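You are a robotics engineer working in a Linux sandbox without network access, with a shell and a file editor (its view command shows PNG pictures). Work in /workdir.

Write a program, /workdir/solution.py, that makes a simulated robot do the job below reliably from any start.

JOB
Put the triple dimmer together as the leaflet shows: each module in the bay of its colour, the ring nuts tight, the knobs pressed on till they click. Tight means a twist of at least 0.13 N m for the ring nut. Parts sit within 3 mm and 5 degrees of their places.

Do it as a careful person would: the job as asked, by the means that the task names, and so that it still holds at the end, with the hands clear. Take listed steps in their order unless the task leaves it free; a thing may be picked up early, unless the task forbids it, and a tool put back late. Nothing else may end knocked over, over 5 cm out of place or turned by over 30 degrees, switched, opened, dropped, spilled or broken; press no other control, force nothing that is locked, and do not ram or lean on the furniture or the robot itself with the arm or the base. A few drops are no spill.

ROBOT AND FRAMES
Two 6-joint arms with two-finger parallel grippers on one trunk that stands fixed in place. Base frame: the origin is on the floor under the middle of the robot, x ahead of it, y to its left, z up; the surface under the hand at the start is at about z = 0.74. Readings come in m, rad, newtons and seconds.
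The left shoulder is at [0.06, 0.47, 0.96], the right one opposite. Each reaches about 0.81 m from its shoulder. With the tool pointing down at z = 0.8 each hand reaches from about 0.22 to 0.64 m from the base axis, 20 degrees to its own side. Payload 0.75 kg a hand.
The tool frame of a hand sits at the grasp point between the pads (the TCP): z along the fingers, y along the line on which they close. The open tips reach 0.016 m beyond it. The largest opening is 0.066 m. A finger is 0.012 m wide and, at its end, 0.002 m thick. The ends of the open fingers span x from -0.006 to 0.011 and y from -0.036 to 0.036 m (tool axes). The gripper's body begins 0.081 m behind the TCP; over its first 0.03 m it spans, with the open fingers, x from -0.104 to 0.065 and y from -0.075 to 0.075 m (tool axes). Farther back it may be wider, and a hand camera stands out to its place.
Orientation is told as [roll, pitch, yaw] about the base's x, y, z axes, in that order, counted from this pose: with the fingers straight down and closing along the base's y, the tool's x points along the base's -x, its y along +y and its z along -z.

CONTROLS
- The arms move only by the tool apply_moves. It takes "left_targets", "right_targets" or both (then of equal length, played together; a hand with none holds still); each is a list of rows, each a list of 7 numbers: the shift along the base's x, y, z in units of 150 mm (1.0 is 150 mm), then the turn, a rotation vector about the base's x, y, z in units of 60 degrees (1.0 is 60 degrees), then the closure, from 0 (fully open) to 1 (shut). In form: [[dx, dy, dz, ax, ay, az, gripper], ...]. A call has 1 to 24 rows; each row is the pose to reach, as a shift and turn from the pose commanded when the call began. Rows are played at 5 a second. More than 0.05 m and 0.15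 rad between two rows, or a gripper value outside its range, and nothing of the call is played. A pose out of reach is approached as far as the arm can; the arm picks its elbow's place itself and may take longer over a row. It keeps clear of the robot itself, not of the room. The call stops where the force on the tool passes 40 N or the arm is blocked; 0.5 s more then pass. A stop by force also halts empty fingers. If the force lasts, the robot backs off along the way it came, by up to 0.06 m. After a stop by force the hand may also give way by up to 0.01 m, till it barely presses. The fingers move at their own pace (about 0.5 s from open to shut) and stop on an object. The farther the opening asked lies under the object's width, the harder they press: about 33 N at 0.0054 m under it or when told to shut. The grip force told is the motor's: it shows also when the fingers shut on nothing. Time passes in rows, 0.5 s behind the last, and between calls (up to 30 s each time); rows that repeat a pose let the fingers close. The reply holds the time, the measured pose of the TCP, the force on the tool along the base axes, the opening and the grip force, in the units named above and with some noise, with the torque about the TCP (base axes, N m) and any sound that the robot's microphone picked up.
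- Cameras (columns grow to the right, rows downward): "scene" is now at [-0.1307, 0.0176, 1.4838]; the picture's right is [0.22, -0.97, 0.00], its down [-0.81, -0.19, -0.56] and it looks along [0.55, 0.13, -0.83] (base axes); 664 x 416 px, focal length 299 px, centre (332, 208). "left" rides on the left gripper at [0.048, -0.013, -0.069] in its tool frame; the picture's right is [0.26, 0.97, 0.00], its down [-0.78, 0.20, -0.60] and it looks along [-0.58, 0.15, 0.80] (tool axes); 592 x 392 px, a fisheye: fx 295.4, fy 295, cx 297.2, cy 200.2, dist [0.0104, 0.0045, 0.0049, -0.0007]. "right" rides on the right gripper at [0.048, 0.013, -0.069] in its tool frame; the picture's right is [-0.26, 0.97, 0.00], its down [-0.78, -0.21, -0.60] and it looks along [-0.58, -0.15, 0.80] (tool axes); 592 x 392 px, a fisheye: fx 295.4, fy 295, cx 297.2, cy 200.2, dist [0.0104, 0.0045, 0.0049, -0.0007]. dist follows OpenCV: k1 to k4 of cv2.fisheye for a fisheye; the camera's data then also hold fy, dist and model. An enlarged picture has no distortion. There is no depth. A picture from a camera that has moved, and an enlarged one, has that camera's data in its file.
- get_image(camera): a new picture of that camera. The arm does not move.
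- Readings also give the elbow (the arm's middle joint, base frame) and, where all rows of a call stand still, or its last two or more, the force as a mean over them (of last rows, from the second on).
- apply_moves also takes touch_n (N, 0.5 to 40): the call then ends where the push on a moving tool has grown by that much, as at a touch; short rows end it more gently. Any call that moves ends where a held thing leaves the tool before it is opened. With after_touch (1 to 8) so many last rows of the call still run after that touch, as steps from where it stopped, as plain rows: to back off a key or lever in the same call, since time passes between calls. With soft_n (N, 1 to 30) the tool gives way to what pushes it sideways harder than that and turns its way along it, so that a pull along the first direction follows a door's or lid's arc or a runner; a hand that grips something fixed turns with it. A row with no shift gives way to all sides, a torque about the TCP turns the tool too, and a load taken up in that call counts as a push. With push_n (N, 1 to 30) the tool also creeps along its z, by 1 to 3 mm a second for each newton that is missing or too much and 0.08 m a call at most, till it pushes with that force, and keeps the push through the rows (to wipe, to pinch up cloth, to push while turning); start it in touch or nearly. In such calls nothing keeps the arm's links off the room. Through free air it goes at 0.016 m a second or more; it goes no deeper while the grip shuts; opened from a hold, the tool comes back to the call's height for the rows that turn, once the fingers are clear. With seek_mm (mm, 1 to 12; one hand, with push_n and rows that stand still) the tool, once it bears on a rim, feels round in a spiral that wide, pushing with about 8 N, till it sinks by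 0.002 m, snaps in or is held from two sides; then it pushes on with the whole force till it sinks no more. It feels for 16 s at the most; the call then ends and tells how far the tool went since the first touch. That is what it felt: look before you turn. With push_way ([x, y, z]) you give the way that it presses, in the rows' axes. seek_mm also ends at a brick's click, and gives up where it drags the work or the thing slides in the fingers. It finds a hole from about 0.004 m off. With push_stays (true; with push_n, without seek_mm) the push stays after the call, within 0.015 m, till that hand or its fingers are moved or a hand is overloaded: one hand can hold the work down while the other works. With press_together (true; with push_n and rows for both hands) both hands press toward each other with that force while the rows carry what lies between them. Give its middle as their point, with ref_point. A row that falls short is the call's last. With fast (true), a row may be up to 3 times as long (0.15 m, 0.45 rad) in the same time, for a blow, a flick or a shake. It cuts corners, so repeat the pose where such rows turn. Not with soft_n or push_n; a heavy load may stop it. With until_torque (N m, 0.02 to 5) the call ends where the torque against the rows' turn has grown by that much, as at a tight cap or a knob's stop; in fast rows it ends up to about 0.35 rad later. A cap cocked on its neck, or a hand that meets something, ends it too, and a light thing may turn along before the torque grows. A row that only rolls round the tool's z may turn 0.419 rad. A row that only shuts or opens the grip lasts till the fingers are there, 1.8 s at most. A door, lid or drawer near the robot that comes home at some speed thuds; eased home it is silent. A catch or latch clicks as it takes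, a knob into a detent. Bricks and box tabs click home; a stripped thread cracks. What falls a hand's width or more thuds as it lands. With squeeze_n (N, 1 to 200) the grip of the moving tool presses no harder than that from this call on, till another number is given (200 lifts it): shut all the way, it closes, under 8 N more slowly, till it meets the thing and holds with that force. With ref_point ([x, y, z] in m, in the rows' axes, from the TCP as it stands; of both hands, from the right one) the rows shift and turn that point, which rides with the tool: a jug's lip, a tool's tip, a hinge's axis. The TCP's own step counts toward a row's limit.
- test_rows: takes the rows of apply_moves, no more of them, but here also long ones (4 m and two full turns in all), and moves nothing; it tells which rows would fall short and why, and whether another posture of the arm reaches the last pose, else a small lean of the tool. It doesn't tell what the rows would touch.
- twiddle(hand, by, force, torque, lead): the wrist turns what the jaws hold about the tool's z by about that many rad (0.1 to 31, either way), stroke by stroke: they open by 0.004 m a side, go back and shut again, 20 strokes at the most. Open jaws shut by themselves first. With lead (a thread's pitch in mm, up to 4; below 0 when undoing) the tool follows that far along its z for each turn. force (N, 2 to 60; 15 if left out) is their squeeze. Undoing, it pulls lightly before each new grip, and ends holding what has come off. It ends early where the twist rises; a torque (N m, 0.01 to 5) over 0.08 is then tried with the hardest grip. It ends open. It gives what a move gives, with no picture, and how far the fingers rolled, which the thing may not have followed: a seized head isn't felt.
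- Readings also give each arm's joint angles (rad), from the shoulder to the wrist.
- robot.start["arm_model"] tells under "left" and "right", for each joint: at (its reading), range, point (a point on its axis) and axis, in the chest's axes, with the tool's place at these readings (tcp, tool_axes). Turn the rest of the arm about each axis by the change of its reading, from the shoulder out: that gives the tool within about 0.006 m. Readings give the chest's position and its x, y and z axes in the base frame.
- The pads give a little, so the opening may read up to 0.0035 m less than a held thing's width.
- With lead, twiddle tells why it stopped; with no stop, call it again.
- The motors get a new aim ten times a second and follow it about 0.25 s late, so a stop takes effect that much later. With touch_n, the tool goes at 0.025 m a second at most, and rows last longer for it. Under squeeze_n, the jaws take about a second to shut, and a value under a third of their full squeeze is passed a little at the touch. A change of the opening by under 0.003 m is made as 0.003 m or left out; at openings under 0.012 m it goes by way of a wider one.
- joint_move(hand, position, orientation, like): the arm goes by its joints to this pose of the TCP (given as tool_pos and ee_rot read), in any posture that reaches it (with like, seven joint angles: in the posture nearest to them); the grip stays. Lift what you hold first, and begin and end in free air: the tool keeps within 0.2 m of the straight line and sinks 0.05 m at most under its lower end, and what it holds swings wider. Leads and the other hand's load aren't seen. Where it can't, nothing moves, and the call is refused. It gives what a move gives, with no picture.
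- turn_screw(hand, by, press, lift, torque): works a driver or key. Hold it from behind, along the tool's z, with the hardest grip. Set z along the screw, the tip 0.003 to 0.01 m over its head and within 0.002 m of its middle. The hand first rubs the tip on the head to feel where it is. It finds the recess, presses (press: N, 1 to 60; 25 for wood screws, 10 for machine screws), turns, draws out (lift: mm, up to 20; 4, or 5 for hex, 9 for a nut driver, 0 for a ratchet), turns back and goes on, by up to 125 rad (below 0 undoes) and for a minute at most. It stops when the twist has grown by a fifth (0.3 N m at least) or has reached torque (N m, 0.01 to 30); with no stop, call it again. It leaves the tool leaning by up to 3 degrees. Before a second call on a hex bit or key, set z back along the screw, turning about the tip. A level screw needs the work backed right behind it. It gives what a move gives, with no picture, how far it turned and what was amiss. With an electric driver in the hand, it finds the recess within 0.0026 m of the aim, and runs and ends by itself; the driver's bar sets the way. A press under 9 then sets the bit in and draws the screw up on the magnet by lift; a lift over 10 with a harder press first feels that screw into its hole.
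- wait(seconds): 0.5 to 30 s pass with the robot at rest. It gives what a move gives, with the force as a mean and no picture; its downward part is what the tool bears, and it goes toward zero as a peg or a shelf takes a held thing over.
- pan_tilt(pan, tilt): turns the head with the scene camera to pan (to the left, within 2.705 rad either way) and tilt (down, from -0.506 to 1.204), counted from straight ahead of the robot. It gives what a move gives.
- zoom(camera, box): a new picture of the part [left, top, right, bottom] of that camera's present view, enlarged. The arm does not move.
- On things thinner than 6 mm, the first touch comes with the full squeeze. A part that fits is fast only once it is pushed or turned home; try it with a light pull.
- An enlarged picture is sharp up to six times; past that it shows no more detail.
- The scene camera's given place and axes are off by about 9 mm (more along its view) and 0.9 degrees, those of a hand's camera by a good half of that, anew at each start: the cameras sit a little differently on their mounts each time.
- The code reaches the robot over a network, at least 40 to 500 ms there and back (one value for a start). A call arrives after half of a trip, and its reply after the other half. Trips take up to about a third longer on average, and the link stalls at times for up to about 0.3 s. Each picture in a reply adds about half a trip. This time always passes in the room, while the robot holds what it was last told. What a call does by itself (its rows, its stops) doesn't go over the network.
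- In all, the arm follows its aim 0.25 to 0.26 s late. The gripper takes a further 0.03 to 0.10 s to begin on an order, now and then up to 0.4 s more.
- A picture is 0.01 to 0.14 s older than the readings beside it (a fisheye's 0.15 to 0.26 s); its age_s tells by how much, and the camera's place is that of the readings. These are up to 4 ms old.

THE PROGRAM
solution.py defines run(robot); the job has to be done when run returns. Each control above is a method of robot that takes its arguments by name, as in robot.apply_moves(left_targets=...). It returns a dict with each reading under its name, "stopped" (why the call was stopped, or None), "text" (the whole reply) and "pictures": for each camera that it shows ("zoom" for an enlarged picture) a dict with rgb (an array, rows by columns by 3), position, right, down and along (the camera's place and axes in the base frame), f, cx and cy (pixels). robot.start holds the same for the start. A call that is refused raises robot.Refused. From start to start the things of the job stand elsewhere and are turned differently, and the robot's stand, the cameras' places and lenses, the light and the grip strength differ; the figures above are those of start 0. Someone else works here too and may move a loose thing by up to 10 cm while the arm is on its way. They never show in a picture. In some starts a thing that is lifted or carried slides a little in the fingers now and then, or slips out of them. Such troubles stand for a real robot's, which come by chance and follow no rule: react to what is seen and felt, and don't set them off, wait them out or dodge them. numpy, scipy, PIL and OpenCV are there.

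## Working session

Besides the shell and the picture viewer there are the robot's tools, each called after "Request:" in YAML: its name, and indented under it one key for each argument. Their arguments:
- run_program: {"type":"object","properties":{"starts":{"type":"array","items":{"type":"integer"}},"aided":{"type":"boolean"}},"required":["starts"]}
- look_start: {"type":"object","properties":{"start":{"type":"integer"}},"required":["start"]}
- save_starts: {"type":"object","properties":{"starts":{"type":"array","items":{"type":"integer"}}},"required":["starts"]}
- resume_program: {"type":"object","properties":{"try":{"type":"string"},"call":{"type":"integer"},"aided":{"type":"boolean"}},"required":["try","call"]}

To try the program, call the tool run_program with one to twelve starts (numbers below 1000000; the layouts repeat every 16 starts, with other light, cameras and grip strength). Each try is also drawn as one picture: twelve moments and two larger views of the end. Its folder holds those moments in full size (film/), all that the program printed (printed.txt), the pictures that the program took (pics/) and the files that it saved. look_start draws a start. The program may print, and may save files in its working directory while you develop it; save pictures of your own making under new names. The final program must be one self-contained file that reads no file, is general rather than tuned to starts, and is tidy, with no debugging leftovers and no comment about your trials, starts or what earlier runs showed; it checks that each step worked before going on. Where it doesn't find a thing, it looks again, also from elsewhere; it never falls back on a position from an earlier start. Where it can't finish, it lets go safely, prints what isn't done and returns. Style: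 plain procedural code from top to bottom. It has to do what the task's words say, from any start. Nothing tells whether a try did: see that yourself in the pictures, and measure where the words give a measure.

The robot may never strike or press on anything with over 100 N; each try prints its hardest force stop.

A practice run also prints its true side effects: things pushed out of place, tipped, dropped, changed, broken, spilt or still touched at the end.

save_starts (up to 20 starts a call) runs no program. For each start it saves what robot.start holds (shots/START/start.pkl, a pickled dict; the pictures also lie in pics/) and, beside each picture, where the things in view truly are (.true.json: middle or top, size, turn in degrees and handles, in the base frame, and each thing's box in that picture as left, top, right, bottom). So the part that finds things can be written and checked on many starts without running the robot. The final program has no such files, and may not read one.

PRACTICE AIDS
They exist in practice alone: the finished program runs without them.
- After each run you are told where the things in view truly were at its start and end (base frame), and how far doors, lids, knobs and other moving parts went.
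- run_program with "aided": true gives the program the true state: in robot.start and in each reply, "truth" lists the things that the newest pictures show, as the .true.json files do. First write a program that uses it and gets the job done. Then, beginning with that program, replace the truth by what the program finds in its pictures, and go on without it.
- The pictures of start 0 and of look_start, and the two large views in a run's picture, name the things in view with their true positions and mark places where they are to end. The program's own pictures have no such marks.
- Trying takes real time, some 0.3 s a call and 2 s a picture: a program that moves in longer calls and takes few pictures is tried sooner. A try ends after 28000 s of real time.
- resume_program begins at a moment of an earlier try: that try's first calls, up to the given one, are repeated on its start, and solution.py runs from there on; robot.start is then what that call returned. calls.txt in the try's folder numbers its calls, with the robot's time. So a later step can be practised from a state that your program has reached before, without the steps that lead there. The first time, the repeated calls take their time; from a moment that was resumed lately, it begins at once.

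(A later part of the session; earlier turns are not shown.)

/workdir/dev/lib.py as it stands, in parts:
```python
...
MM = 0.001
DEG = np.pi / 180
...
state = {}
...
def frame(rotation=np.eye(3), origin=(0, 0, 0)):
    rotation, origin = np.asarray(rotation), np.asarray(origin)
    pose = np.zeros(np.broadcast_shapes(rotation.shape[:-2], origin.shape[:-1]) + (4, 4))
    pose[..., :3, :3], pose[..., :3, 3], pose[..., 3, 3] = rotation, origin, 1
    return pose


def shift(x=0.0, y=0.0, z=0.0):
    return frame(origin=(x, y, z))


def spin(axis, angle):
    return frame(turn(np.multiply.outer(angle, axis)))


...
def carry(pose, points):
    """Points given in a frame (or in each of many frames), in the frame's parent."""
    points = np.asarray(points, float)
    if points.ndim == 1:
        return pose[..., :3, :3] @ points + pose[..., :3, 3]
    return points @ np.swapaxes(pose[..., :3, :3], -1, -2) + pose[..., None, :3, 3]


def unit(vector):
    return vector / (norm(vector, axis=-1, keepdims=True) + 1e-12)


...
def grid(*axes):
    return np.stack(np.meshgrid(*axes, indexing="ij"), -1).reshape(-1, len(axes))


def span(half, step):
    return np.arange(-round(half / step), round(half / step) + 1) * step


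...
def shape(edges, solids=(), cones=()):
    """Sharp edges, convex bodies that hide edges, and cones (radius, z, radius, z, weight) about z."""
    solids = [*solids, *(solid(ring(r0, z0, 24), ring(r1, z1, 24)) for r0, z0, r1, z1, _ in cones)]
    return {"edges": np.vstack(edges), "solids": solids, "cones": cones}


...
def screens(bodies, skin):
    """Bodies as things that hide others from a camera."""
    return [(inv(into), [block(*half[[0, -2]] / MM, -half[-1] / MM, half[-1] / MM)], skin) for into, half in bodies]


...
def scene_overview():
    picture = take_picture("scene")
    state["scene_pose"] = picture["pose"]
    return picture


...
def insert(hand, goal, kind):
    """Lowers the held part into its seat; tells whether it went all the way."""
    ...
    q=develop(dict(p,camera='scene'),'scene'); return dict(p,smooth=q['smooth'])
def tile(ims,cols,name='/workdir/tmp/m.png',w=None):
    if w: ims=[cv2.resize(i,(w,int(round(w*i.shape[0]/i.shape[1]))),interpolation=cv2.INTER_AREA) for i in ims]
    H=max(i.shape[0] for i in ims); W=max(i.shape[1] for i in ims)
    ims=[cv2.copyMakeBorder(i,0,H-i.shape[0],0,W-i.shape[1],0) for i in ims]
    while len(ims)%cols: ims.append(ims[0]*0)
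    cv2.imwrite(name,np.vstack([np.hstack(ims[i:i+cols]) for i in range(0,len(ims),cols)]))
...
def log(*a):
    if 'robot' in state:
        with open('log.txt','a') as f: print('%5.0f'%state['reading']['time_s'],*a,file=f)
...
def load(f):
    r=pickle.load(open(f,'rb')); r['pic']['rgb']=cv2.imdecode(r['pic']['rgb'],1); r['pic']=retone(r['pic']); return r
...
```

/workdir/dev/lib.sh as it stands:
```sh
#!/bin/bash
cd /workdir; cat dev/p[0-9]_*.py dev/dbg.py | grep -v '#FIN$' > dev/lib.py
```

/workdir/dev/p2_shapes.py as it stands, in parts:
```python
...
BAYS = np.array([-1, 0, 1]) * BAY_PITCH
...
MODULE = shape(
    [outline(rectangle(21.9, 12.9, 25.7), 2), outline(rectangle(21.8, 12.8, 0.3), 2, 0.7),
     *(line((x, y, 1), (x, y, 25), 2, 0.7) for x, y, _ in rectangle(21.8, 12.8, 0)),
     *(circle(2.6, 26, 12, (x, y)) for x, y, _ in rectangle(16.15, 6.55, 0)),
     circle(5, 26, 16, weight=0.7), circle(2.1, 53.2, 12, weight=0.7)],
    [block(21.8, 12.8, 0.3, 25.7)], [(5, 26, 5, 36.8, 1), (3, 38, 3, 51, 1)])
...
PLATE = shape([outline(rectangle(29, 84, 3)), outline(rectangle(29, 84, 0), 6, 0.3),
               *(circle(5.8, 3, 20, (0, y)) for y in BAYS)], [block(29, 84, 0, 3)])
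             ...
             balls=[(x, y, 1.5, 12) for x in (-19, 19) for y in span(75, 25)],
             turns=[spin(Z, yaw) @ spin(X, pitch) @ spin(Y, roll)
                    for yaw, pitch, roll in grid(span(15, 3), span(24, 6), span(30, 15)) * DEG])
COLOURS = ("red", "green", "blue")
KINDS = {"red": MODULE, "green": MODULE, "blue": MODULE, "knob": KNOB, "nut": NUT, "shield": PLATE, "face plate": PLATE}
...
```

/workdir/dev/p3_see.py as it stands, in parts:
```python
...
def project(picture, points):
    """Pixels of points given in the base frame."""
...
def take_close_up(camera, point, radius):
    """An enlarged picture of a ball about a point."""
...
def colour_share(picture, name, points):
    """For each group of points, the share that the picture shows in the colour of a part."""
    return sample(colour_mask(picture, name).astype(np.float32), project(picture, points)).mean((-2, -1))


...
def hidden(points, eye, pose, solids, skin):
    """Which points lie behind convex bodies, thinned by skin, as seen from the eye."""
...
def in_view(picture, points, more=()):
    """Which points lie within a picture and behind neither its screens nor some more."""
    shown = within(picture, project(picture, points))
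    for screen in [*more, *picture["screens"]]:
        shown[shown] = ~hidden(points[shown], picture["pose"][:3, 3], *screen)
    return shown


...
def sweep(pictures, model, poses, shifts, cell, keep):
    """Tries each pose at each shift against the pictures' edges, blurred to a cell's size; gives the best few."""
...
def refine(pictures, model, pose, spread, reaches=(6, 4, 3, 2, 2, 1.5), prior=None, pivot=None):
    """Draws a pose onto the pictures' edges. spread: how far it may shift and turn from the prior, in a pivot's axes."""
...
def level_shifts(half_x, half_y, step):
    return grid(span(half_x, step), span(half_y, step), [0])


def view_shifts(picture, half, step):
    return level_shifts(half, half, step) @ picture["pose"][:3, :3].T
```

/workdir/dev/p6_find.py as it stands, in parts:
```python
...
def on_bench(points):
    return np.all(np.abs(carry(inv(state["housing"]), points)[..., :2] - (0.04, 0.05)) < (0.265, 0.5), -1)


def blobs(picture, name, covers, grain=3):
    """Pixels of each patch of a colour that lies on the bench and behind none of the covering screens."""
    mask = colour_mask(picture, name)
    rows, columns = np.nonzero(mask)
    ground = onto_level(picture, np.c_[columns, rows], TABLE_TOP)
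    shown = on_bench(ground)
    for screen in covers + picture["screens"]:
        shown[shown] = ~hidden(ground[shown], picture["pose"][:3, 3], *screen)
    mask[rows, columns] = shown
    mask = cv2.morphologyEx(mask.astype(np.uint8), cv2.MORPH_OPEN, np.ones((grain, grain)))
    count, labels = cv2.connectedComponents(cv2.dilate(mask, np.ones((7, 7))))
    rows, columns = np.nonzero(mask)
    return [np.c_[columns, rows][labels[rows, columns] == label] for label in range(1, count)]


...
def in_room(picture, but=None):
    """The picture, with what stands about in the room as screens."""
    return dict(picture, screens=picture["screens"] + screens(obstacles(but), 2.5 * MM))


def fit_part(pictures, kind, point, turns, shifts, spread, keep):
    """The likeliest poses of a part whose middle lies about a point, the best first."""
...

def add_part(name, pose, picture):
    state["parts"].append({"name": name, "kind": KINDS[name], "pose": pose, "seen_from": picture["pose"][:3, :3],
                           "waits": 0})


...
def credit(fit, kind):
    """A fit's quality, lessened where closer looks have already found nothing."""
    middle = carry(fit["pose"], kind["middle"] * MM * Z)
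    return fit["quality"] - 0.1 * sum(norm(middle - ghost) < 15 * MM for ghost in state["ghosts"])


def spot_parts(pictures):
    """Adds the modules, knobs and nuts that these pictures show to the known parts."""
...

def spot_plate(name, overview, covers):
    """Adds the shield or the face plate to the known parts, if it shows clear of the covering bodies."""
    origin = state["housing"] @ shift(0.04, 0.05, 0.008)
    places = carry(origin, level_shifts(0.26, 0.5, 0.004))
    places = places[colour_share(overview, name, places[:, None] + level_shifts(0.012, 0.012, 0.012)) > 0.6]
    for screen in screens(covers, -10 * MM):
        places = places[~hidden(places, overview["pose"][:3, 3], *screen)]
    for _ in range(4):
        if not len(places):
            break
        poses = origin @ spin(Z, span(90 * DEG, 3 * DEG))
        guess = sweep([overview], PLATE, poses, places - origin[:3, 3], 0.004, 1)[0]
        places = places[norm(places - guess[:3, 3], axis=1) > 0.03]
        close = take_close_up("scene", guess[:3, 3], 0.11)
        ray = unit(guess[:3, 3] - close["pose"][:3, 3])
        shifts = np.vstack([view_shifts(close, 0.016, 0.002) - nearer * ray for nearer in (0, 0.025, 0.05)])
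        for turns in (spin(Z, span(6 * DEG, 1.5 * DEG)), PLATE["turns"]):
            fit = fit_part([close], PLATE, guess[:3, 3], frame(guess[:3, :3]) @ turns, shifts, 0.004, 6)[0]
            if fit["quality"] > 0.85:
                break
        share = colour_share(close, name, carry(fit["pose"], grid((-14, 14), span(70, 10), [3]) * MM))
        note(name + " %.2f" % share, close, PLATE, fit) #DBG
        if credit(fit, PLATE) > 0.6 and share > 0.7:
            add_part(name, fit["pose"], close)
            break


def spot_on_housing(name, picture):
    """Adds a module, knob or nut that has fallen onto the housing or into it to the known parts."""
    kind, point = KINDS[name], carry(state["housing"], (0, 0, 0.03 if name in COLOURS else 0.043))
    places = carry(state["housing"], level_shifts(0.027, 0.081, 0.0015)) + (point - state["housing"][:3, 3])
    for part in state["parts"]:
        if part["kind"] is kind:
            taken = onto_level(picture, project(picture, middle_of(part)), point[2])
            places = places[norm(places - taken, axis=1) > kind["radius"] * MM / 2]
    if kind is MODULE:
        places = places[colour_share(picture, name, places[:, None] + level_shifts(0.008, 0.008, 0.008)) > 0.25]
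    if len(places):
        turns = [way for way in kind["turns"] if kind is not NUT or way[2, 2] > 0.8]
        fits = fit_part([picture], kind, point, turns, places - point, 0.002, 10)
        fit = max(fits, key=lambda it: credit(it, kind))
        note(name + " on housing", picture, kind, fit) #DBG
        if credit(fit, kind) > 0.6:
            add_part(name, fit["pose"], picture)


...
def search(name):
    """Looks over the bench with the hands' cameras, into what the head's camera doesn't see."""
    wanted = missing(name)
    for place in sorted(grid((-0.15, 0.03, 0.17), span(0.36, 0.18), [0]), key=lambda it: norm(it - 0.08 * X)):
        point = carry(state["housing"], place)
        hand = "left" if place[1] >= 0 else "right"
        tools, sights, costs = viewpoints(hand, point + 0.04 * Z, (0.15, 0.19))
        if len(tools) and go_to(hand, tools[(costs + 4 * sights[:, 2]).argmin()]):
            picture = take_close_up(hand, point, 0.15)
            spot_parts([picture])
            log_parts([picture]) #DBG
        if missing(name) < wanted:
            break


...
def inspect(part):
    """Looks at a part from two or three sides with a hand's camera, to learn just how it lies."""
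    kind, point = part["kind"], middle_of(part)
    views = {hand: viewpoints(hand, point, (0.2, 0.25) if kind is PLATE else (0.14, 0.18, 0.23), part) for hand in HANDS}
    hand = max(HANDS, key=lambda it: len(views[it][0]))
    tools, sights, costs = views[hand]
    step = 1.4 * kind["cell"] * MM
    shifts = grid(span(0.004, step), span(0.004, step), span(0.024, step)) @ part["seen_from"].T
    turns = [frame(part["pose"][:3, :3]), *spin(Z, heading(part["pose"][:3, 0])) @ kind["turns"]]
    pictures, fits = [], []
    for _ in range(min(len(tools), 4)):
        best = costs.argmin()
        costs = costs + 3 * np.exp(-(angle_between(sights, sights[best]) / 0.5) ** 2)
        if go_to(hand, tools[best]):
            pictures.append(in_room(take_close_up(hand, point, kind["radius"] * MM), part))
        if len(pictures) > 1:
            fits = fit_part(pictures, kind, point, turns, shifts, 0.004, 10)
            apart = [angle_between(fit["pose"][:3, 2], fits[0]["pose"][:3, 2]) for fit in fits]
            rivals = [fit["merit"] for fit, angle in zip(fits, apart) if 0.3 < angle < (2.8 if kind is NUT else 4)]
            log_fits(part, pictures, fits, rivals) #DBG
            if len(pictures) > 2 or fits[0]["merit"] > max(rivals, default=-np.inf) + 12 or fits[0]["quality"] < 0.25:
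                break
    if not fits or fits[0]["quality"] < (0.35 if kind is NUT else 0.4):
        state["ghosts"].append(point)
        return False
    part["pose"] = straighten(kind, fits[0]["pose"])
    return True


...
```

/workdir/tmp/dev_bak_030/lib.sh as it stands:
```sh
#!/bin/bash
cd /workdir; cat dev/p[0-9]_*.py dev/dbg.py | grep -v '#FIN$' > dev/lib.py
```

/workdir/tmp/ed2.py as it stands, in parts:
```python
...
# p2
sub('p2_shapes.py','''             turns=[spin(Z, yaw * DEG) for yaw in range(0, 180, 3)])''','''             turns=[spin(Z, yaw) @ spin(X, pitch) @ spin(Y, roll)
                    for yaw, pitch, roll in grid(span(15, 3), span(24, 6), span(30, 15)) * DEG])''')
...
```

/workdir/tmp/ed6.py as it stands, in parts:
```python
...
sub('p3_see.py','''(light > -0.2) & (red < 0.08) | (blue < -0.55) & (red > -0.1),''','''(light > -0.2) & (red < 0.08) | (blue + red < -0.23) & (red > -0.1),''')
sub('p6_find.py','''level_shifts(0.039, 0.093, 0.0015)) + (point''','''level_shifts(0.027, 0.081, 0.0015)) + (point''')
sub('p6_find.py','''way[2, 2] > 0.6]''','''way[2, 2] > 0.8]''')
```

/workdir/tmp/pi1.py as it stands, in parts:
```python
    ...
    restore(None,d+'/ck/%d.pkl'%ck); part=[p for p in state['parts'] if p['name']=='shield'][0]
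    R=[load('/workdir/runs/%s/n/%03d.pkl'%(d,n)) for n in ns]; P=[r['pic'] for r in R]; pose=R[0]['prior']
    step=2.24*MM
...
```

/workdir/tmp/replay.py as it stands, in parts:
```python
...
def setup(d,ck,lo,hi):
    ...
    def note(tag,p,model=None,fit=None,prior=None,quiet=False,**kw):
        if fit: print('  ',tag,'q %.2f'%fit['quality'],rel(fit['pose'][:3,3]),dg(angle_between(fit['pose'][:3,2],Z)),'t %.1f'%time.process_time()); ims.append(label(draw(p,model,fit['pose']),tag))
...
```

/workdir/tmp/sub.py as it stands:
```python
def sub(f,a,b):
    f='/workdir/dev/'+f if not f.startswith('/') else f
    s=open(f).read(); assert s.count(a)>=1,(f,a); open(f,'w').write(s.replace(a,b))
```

```bash
cd /workdir && python3 - <<'E'
import sys,re; sys.path.insert(0,'/workdir/tmp')
from sub import sub
s=open('dev/p6_find.py').read()
a=s.index('def spot_plate('); b=s.index('def spot_on_housing(')
s=s[:a]+'''def spot_plate(name, overview, covers):
    """Adds the shield or the face plate to the known parts, if it shows clear of the covering bodies."""
    origin = state["housing"] @ shift(0.04, 0.05, 0.008)
    places = carry(origin, level_shifts(0.26, 0.5, 0.004))
    places = places[in_view(overview, places, screens(covers, -10 * MM))]
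    places = places[colour_share(overview, name, places[:, None] + level_shifts(0.012, 0.012, 0.012)) > 0.6]
    for _ in range(4):
        if not len(places):
            break
        poses = origin @ spin(Z, span(90 * DEG, 3 * DEG))
        guess = sweep([overview], PLATE, poses, places - origin[:3, 3], 0.004, 1)[0]
        places = places[norm(places - guess[:3, 3], axis=1) > 0.03]
        close = in_room(take_close_up(overview["camera"], guess[:3, 3], 0.11))
        ray = unit(guess[:3, 3] - close["pose"][:3, 3])
        fit = fit_plate([close], shift(*-np.outer((0, 0.03, 0.06), ray).T) @ guess, view_shifts(close, 0.02, 0.002))
        face = carry(fit["pose"], grid((-14, 14), span(70, 10), [3]) * MM)
        share = colour_share(close, name, face[in_view(close, face)]) if in_view(close, face).any() else 0
        note(name + " %.2f" % share, close, PLATE, fit) #DBG
        if credit(fit, PLATE) > 0.55 and share > 0.7:
            add_part(name, fit["pose"], close)
            break


'''.replace("shift(*-np.outer((0, 0.03, 0.06), ray).T) @ guess","frame(origin=np.outer((0, -0.03, -0.06), ray)) @ guess")+s[b:]
open('dev/p6_find.py','w').write(s)
sub('p6_find.py','''def add_part(''','''def fit_plate(pictures, guesses, shifts):
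    """The best fit of a plate about some poses: turned much as they are, else tilted; and not a hole's pitch off."""
    fits = []
    for turns in (spin(Z, span(6 * DEG, 1.5 * DEG)), PLATE["turns"]):
        for guess in guesses:
            fit = fit_part(pictures, PLATE, guess[:3, 3], frame(guess[:3, :3]) @ turns, shifts, 0.004, 4)[0]
            fits += [refine(pictures, PLATE, fit["pose"] @ shift(y=y * MM), [0.004] * 3 + [0.1] * 3) for y in BAYS]
        best = max(fits, key=lambda it: it["merit"])
        if best["quality"] > 0.78:
            break
    return best


def add_part(''')
sub('p6_find.py','''span(0.024, step)) @''','''span(0.045 if kind is PLATE else 0.024, step)) @''')
sub('p6_find.py','''            fits = fit_part(pictures, kind, point, turns, shifts, 0.004, 10)
''','''            if kind is PLATE:
                fits = [fit_plate(pictures, [part["pose"]], shifts)]
            else:
                fits = fit_part(pictures, kind, point, turns, shifts, 0.004, 10)
''')
sub('p6_find.py','''            spot_parts([picture])
            log_parts''','''            if KINDS[name] is PLATE:
                spot_plate(name, picture, state["clutter"])
            spot_parts([picture])
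            log_parts''')
sub('p6_find.py','''        if credit(fit, kind) > 0.6:
            add_part(name, fit["pose"], picture)''','''        if credit(fit, kind) > (0.5 if kind is MODULE else 0.6):
            add_part(name, fit["pose"], picture)''')
sub('p6_find.py','''    shown = on_bench(ground)
    for screen in covers + picture["screens"]:
        shown[shown] = ~hidden(ground[shown], picture["pose"][:3, 3], *screen)
''','''    shown = on_bench(ground)
    shown[shown] = in_view(picture, ground[shown], covers)
''')
sub('p2_shapes.py','grid(span(15, 3), span(24, 6), span(30, 15))','grid(span(12, 4), span(24, 8), span(45, 15))')
E
dev/lib.sh; grep -n "SETBACK" -A6 runs/030_start68/log.txt | sed -n '8,40p' | cut -c1-120;  grep -n "face plate" runs/030_start68/log.txt | grep -v TRUTH | tail -22 | cut -c1-140; cat > tmp/rp2.py <<'E'
import sys; sys.path.insert(0,'/workdir/tmp')
from replay import *
import re
def after_setback(d,k):
    L=open('/workdir/runs/'+d+'/log.txt').read(); part=L.split('SETBACK')[k+1] if k>=0 else L
    t=float(re.search(r'(\d+)\s+#\d+ housing',part)[1]); ck=int(re.search(r'CK calls (\d+)',part)[1])
    C=[(int(l.split()[0]),float(l.split()[1]),l.split()[3]) for l in open('/workdir/runs/'+d+'/calls.txt')]
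    ns=[n for n,tt,w in C if abs(tt-t)<=0.51 or 0<=tt-t<6 and w=='zoom']
    lo=max(n for n,tt,w in C if w=='get_image' and tt<=t+.5); hi=lo
    while C[hi][2]=='zoom': hi+=1
    return ck,lo,hi
if __name__=='__main__':
    allims=[]
    for d,k,name in (('030_start64',0,'shield'),('030_start64',1,'face plate'),('030_start65',1,'shield'),('030_start68',0,'shield'),('030_start68',1,'face plate'),('030_start70',1,'shield'),('030_start71',1,'face plate'),('030_start72',0,'shield'),('026_start39',0,'face plate')):
        try: ck,lo,hi=after_setback(d,k)
        except Exception as e: print(d,k,'ERR',e); continue
        print(d,k,ck,lo,hi); ims=setup(d,ck,lo-1,hi); state['ghosts']=[]
        state['parts']=[p for p in state['parts'] if 'seat' in p and p['name']!=name and not(name=='shield' and p['name']=='face plate')]
        t0=time.time(); spot_plate(name,lib.scene_overview(),state['clutter']); print('   %.0fs'%(time.time()-t0),[p['name'] for p in state['parts'] if 'seat' not in p]); allims+=ims[-1:]
    tile(allims,3,w=520)
E
python3 tmp/rp2.py
```

```text
--
132:  529 SETBACK
133-  534    #70 housing q 0.87 [ 0.1  0.6 -0.1] [ 0.   0.1 -1.7]
134-  534    #71 face plate 0.80 q 0.54 
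135-  534    #72 face plate 0.70 q 0.53 
136-  534    #73 face plate 0.63 q 0.37 
137-  534    #74 face plate 0.08 q 0.34 
138-  534 parts #75 knob [95, 66, 13] 0; knob [-126, 171, 13] 1; knob [-120, 265, 14] 4; nut [34, 246, 4] 1; nut [28, 31
129:  512    #69 again face plate q 0.85 [-0.1 -0.5  0.3] [-0.2 -0.4  0.1]
130:  518 INJECT drop face plate 0.5 [48, -111, 78]
131:  526   LOST face plate 0.0
134:  534    #71 face plate 0.80 q 0.54 
135:  534    #72 face plate 0.70 q 0.53 
136:  534    #73 face plate 0.63 q 0.37 
137:  534    #74 face plate 0.08 q 0.34 
142:  534    #80 face plate 0.80 q 0.53 
143:  534    #81 face plate 0.71 q 0.53 
144:  534    #82 face plate 0.73 q 0.32 
145:  534    #83 face plate 0.13 q 0.34 
165:  761    #104 face plate 0.80 q 0.62 
166:  761 parts #105 face plate [58, -106, 5] 6; knob [95, 66, 13] 0; knob [-126, 171, 13] 0; knob [-120, 265, 14] 4; nut [33, 246, 4] 0; nu
169:  788 inspect #109 face plate right 2 q 0.82 merit 187 rival 11 at [  58.  -105.4    4.7] moved [ 0.4  0.2 -0.5] tilt 7.1
170:  788   sits face plate [  57.9 -105.4  -28.8] 7.1 -3.3
171:  788 PLAN face plate right final w58 lean 36>35 cost 4.3 to [0, 0, 32] tilt 0
172:  801    #111 again face plate q 0.81 [ 0.3 -0.1  0. ] [-0.3 -0.2  0. ]
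177:  810    #112 again face plate q 0.86 [0.1 0.3 0.4] [ 0.4 -0.4 -0.7]
178:  816    #113 again face plate q 0.83 [-0.5 -0.2 -1. ] [-0.2 -0.1  0.1]
185:  827    #114 again face plate q 0.85 [ 0.6 -0.4  0.2] [-0.3 -0.  -0.3]
186:  827   sits face plate [ 0.7 -0.4  0.2] 0.3 -0.3
187:  827 FAST face plate
030_start64 0 239 231 238Traceback (most recent call last):
  File "/workdir/tmp/rp2.py", line 19, in <module>
    t0=time.time(); spot_plate(name,lib.scene_overview(),state['clutter']); print('   %.0fs'%(time.time()-t0),[p['name'] for p in state['parts'] if 'seat' not in p]); allims+=ims[-1:]
                                    ~~~~~~~~~~~~~~~~~~^^
  File "/workdir/dev/lib.py", line 822, in scene_overview
    picture = take_picture("scene")
  File "/workdir/tmp/replay.py", line 12, in <lambda>
    lib.take_picture=lambda cam:develop([p for f,p in P if 'scene' in f][0],'scene')
                                        ~~~~~~~~~~~~~~~~~~~~~~~~~~~~~~~~^^^
IndexError: list index out of range
```

```bash
cd /workdir && sed -n 226,240p runs/030_start64/calls.txt | tr '\n' ';'; ls runs/030_start64/pics | grep -v "true\|json" | awk -F_ '$1>=215 && $1<=245' | tr '\n' ' '; ls runs/030_start64/pics | grep scene | grep -v json | head -20 | tr '\n' ' '; du -sh runs; df -h /workdir | tail -1
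```

```text
226 499.4 s apply_moves;227 503.4 s apply_moves;228 504.6 s apply_moves;229 506.6 s apply_moves;230 512.0 s apply_moves;231 512.1 s get_image;232 512.3 s zoom;233 513.5 s zoom;234 514.3 s zoom;235 514.8 s zoom;236 514.9 s zoom;237 515.1 s zoom;238 515.2 s zoom;239 518.0 s get_image;240 522.5 s apply_moves;216_zoom.png 225_zoom.png 228_zoom.png 229_zoom.png 238_zoom.png 239_scene.png 244_zoom.png 000_scene.png 004_scene.png 006_scene.png 079_scene.png 1035_scene.png 1037_scene.png 1112_scene.png 1114_scene.png 1187_scene.png 1189_scene.png 119_scene.png 1262_scene.png 1264_scene.png 1337_scene.png 1339_scene.png 1414_scene.png 1416_scene.png 1489_scene.png 1491_scene.png 149_scene.png 7.7G	runs
/dev/vda        252G  9.2G   73G  12% /
```

```bash
cd /workdir && cat > tmp/rp2.py <<'E'
import sys; sys.path.insert(0,'/workdir/tmp')
from replay import *
import re
def setup2(d,k):
    L=open('/workdir/runs/'+d+'/log.txt').read(); part=L.split('SETBACK')[k+1] if k>=0 else L
    ck=int(re.search(r'CK calls (\d+)',part)[1]); n0=int(re.search(r'#(\d+) housing',part)[1]); n1=int(re.search(r'parts #(\d+)',part)[1])+3
    ims=setup(d,ck,ck-2,ck+1)
    Q=[load('/workdir/runs/%s/n/%03d.pkl'%(d,n))['pic'] for n in range(n0,n1+1)]
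    def cu(cam,point,radius):
        k=np.argmin([norm(project(q,point)-np.array(q['rgb'].shape[1::-1])/2)/q['f']+abs(np.log(q['f']*radius/norm(point-q['pose'][:3,3])/200))*.3 for q in Q]); return Q[k]
    lib.take_close_up=cu
    return ims
if __name__=='__main__':
    allims=[]
    for d,k,name in (('030_start64',0,'shield'),('030_start64',1,'face plate'),('030_start65',1,'shield'),('030_start68',0,'shield'),('030_start68',1,'face plate'),('030_start70',1,'shield'),('030_start71',1,'face plate'),('030_start72',0,'shield'),('026_start39',0,'face plate')):
        print(d,k)
        try: ims=setup2(d,k); ov=lib.scene_overview()
        except Exception as e: print('ERR',repr(e)); continue
        state['ghosts']=[]
        state['parts']=[p for p in state['parts'] if 'seat' in p and p['name']!=name and not(name=='shield' and p['name']=='face plate')]
        t0=time.time(); spot_plate(name,ov,state['clutter']); print('   %.0fs'%(time.time()-t0),[p['name'] for p in state['parts'] if 'seat' not in p]); allims+=ims[-1:]
    tile(allims,3,w=520)
E
python3 tmp/rp2.py
```

```text
030_start64 0
   shield 0.95 q 0.84 [-68, -155, 46] 51.6 t 7.7
   7s ['shield']
030_start64 1
ERR IndexError('list index out of range')
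030_start65 1
   shield 0.00 q 0.30 [-19, -213, 16] 34.3 t 15.3
   shield 0.30 q 0.75 [1, -27, 56] 48.8 t 22.3
   shield 0.08 q 0.81 [8, 22, 48] 48.8 t 29.1
   shield 0.00 q 0.38 [151, 190, 43] 45.5 t 35.3
   27s []
030_start68 0
ERR IndexError('list index out of range')
030_start68 1
   face plate 0.13 q 0.63 [34, -140, 55] 48.3 t 41.4
   face plate 0.07 q 0.29 [15, -237, 38] 52.0 t 46.6
   face plate 0.80 q 0.89 [59, -106, 2] 6.6 t 47.3
   12s ['face plate']
030_start70 1
ERR IndexError('list index out of range')
030_start71 1
   face plate 0.15 q 0.23 [31, -152, 37] 51.9 t 53.4
   face plate 0.00 q 0.33 [52, -263, -10] 25.6 t 58.5
   face plate 0.51 q 0.55 [10, -100, 49] 48.0 t 63.6
   face plate 0.00 q 0.17 [36, -336, 28] 23.7 t 68.8
   21s []
030_start72 0
ERR IndexError('list index out of range')
026_start39 0
   face plate 1.00 q 0.94 [68, -228, 6] 0.4 t 70.3
   1s ['face plate']
```

View /workdir/tmp/m.png

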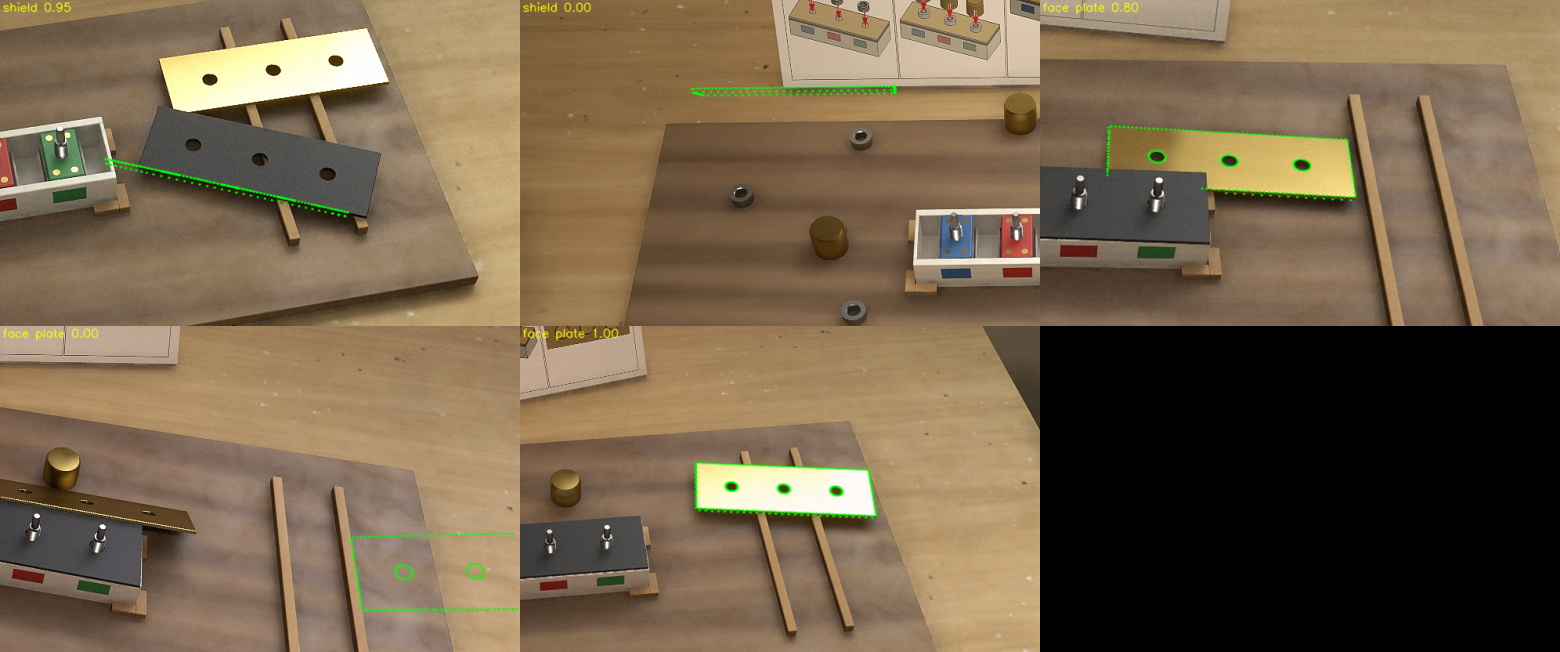

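```bash
cd /workdir && cat runs/030_start64/pics/239_scene.json | cut -c1-500; echo; ls runs/030_start64/pics | grep "scene.png" | sort -n | head -14 | tr '\n' ' '; echo; grep get_image runs/030_start64/calls.txt | head -14 | tr '\n' ';'; ls runs/030_start64/pics | wc -l
```

```text
{"position": [-0.1326, -0.0155, 1.4815], "right": [-0.2041, -0.979, 0.0], "down": [-0.8277, 0.1726, -0.534], "along": [0.5227, -0.109, -0.8455], "f": 298.2, "cx": 332.0, "cy": 208.0, "age_s": 0.027}

000_scene.png 004_scene.png 006_scene.png 079_scene.png 119_scene.png 149_scene.png 177_scene.png 206_scene.png 239_scene.png 268_scene.png 276_scene.png 308_scene.png 332_scene.png 342_scene.png 
3 8.9 s get_image;5 13.1 s get_image;61 153.3 s get_image;95 226.2 s get_image;122 271.4 s get_image;147 329.3 s get_image;173 387.1 s get_image;204 443.0 s get_image;231 512.1 s get_image;239 518.0 s get_image;269 575.0 s get_image;292 629.0 s get_image;302 645.5 s get_image;303 645.6 s get_image;1412
```

```bash
cd /workdir && python3 - <<'E'
import sys,re; sys.path.insert(0,'/workdir/tmp')
from sub import sub
sub('/workdir/tmp/rp2.py','''    ims=setup(d,ck,ck-2,ck+1)
''','''    G=[int(l.split()[0]) for l in open('/workdir/runs/'+d+'/calls.txt') if 'get_image' in l]
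    S=sorted(int(os.path.basename(f).split('_')[0]) for f in glob.glob('/workdir/runs/'+d+'/pics/*_scene.json'))
    n=S[1+G.index(ck)]; ims=setup(d,ck,n,n)
''')
sub('p6_find.py','''        for guess in guesses:
            fit = fit_part(pictures, PLATE, guess[:3, 3], frame(guess[:3, :3]) @ turns, shifts, 0.004, 4)[0]
''','''        for guess in guesses:
            ways = frame(guess[:3, :3]) @ turns
            facing = ways[:, :3, 2] @ unit(pictures[0]["pose"][:3, 3] - guess[:3, 3])
            fit = fit_part(pictures, PLATE, guess[:3, 3], ways[facing >= min(0.45, facing.max())], shifts, 0.004, 4)[0]
''')
sub('p2_shapes.py','turns=[spin(Z, yaw) @ spin(X, pitch) @ spin(Y, roll)\n                    for yaw, pitch, roll in grid(span(12, 4), span(24, 8), span(45, 15)) * DEG])',
 'turns=np.array([spin(Z, yaw) @ spin(X, pitch) @ spin(Y, roll)\n                             for yaw, pitch, roll in grid(span(12, 4), span(24, 8), span(45, 15)) * DEG]))')
E
dev/lib.sh; python3 tmp/rp2.py
```

```text
030_start64 0
   shield 1.00 q 0.96 [-21, -192, 12] 2.6 t 2.2
   1s ['shield']
030_start64 1
   face plate 0.53 q 0.90 [59, -26, 4] 6.5 t 3.5
   face plate 1.00 q 0.66 [56, -8, -5] 48.6 t 8.9
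   6s ['face plate']
030_start65 1
   shield 1.00 q 0.83 [-14, -114, 7] 7.0 t 10.4
   1s ['shield']
030_start68 0
   shield 1.00 q 0.92 [3, -17, 54] 0.4 t 11.8
   1s ['shield']
030_start68 1
   face plate 0.82 q 0.89 [58, -106, 3] 6.7 t 13.0
   1s ['face plate']
030_start70 1
   shield 1.00 q 0.96 [-70, 0, 3] 5.1 t 14.2
   1s ['shield']
030_start71 1
   face plate 0.85 q 0.49 [80, 33, -9] 23.0 t 18.7
   face plate 0.10 q 0.36 [55, 204, 68] 45.7 t 22.9
   face plate 0.13 q 0.47 [146, 169, 8] 49.7 t 27.2
   13s []
030_start72 0
   shield 1.00 q 0.83 [29, -119, 6] 18.7 t 28.4
   1s ['shield']
026_start39 0
   face plate 1.00 q 0.94 [68, -228, 6] 0.4 t 29.5
   1s ['face plate']
```

View /workdir/tmp/m.png

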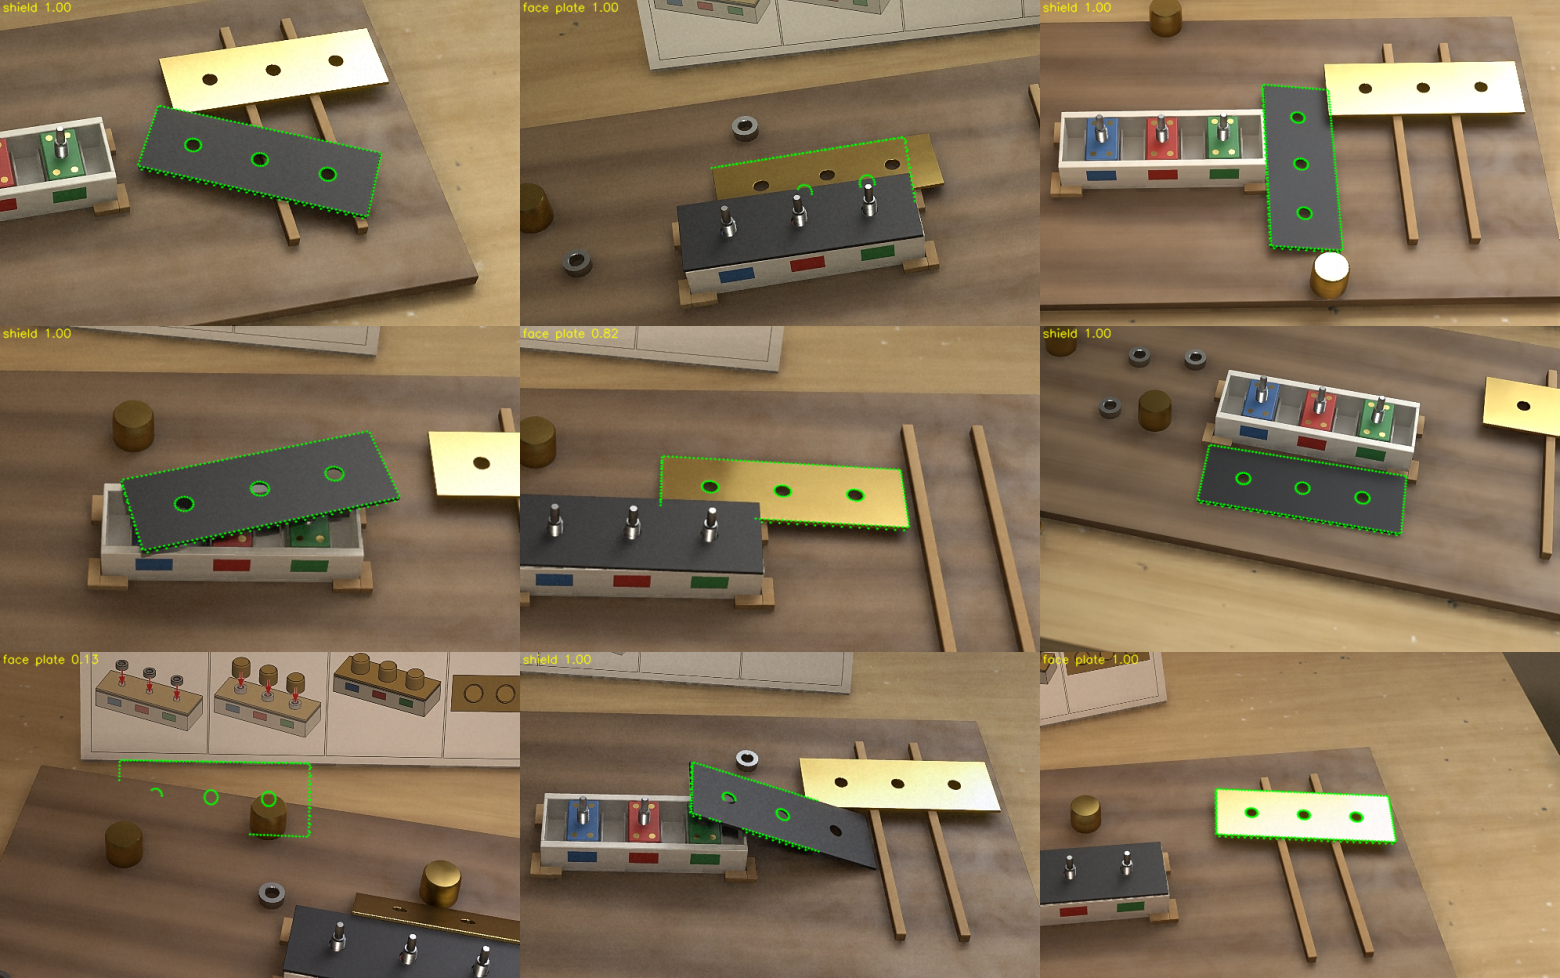

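```bash
cd /workdir && python3 - <<'E'
import sys,re; sys.path.insert(0,'/workdir/tmp')
from sub import sub
sub('p6_find.py','credit(fit, PLATE) > 0.55 and share > 0.7','credit(fit, PLATE) > 0.6 and share > 0.45')
E
dev/lib.sh; cat > tmp/rp3.py <<'E'
import sys; sys.path.insert(0,'/workdir/tmp')
from replay import *
allims=[]
for d,ck,ns in(('030_start71',247,range(86,92)),('030_start64',302,range(104,108))):
  for n in ns:
    ims=setup(d,ck,0,0); state['ghosts']=[]
    p=load('/workdir/runs/%s/n/%03d.pkl'%(d,n))['pic']; lib.take_close_up=lambda *a:p
    print(d,n,p['camera']); t0=time.time(); spot_plate('face plate',p,state['clutter']); print('   %.0fs'%(time.time()-t0),[q['name'] for q in state['parts'] if q['name']=='face plate']); allims+=ims[-1:] or [p['rgb'][:,:,::-1].copy()]
tile(allims,5,w=320)
E
python3 tmp/rp3.py
```

```text
030_start71 86 left
   face plate 1.00 q 0.76 [48, -38, 25] 39.9 t 9.5
   9s ['face plate']
030_start71 87 left
   face plate 0.50 q 0.51 [33, -131, 11] 47.5 t 14.2
   face plate 1.00 q 0.31 [20, 3, 1] 3.5 t 17.8
   face plate 1.00 q 0.83 [48, -42, 17] 35.9 t 22.6
   13s ['face plate']
030_start71 88 right
   face plate 1.00 q 0.74 [48, -42, 18] 36.6 t 29.1
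   6s ['face plate']
030_start71 89 left
   face plate 0.82 q 0.83 [50, -48, 12] 35.2 t 33.2
   4s ['face plate']
030_start71 90 right
   face plate 1.00 q 0.72 [48, -40, 16] 36.9 t 37.9
   5s ['face plate']
030_start71 91 left
   face plate 0.69 q 0.44 [36, 25, 37] 48.6 t 43.0
   face plate 0.80 q 0.59 [46, -3, 9] 22.6 t 47.1
   face plate 0.17 q 0.65 [134, 176, -13] 26.8 t 53.9
   16s []
030_start64 104 left
   face plate 1.00 q 0.85 [60, -26, 3] 7.5 t 54.9
   1s ['face plate']
030_start64 105 left
   face plate 1.00 q 0.30 [71, -26, -6] 45.6 t 61.6
   face plate 0.10 q 0.36 [109, -8, 7] 39.9 t 67.7
   face plate 1.00 q 0.86 [61, 24, 6] 2.6 t 68.3
   13s ['face plate']
030_start64 106 right
   face plate 1.00 q 0.73 [60, -26, 3] 6.6 t 74.7
   6s ['face plate']
030_start64 107 left
   face plate 1.00 q 0.85 [60, -23, 6] 6.9 t 76.3
   2s ['face plate']
```

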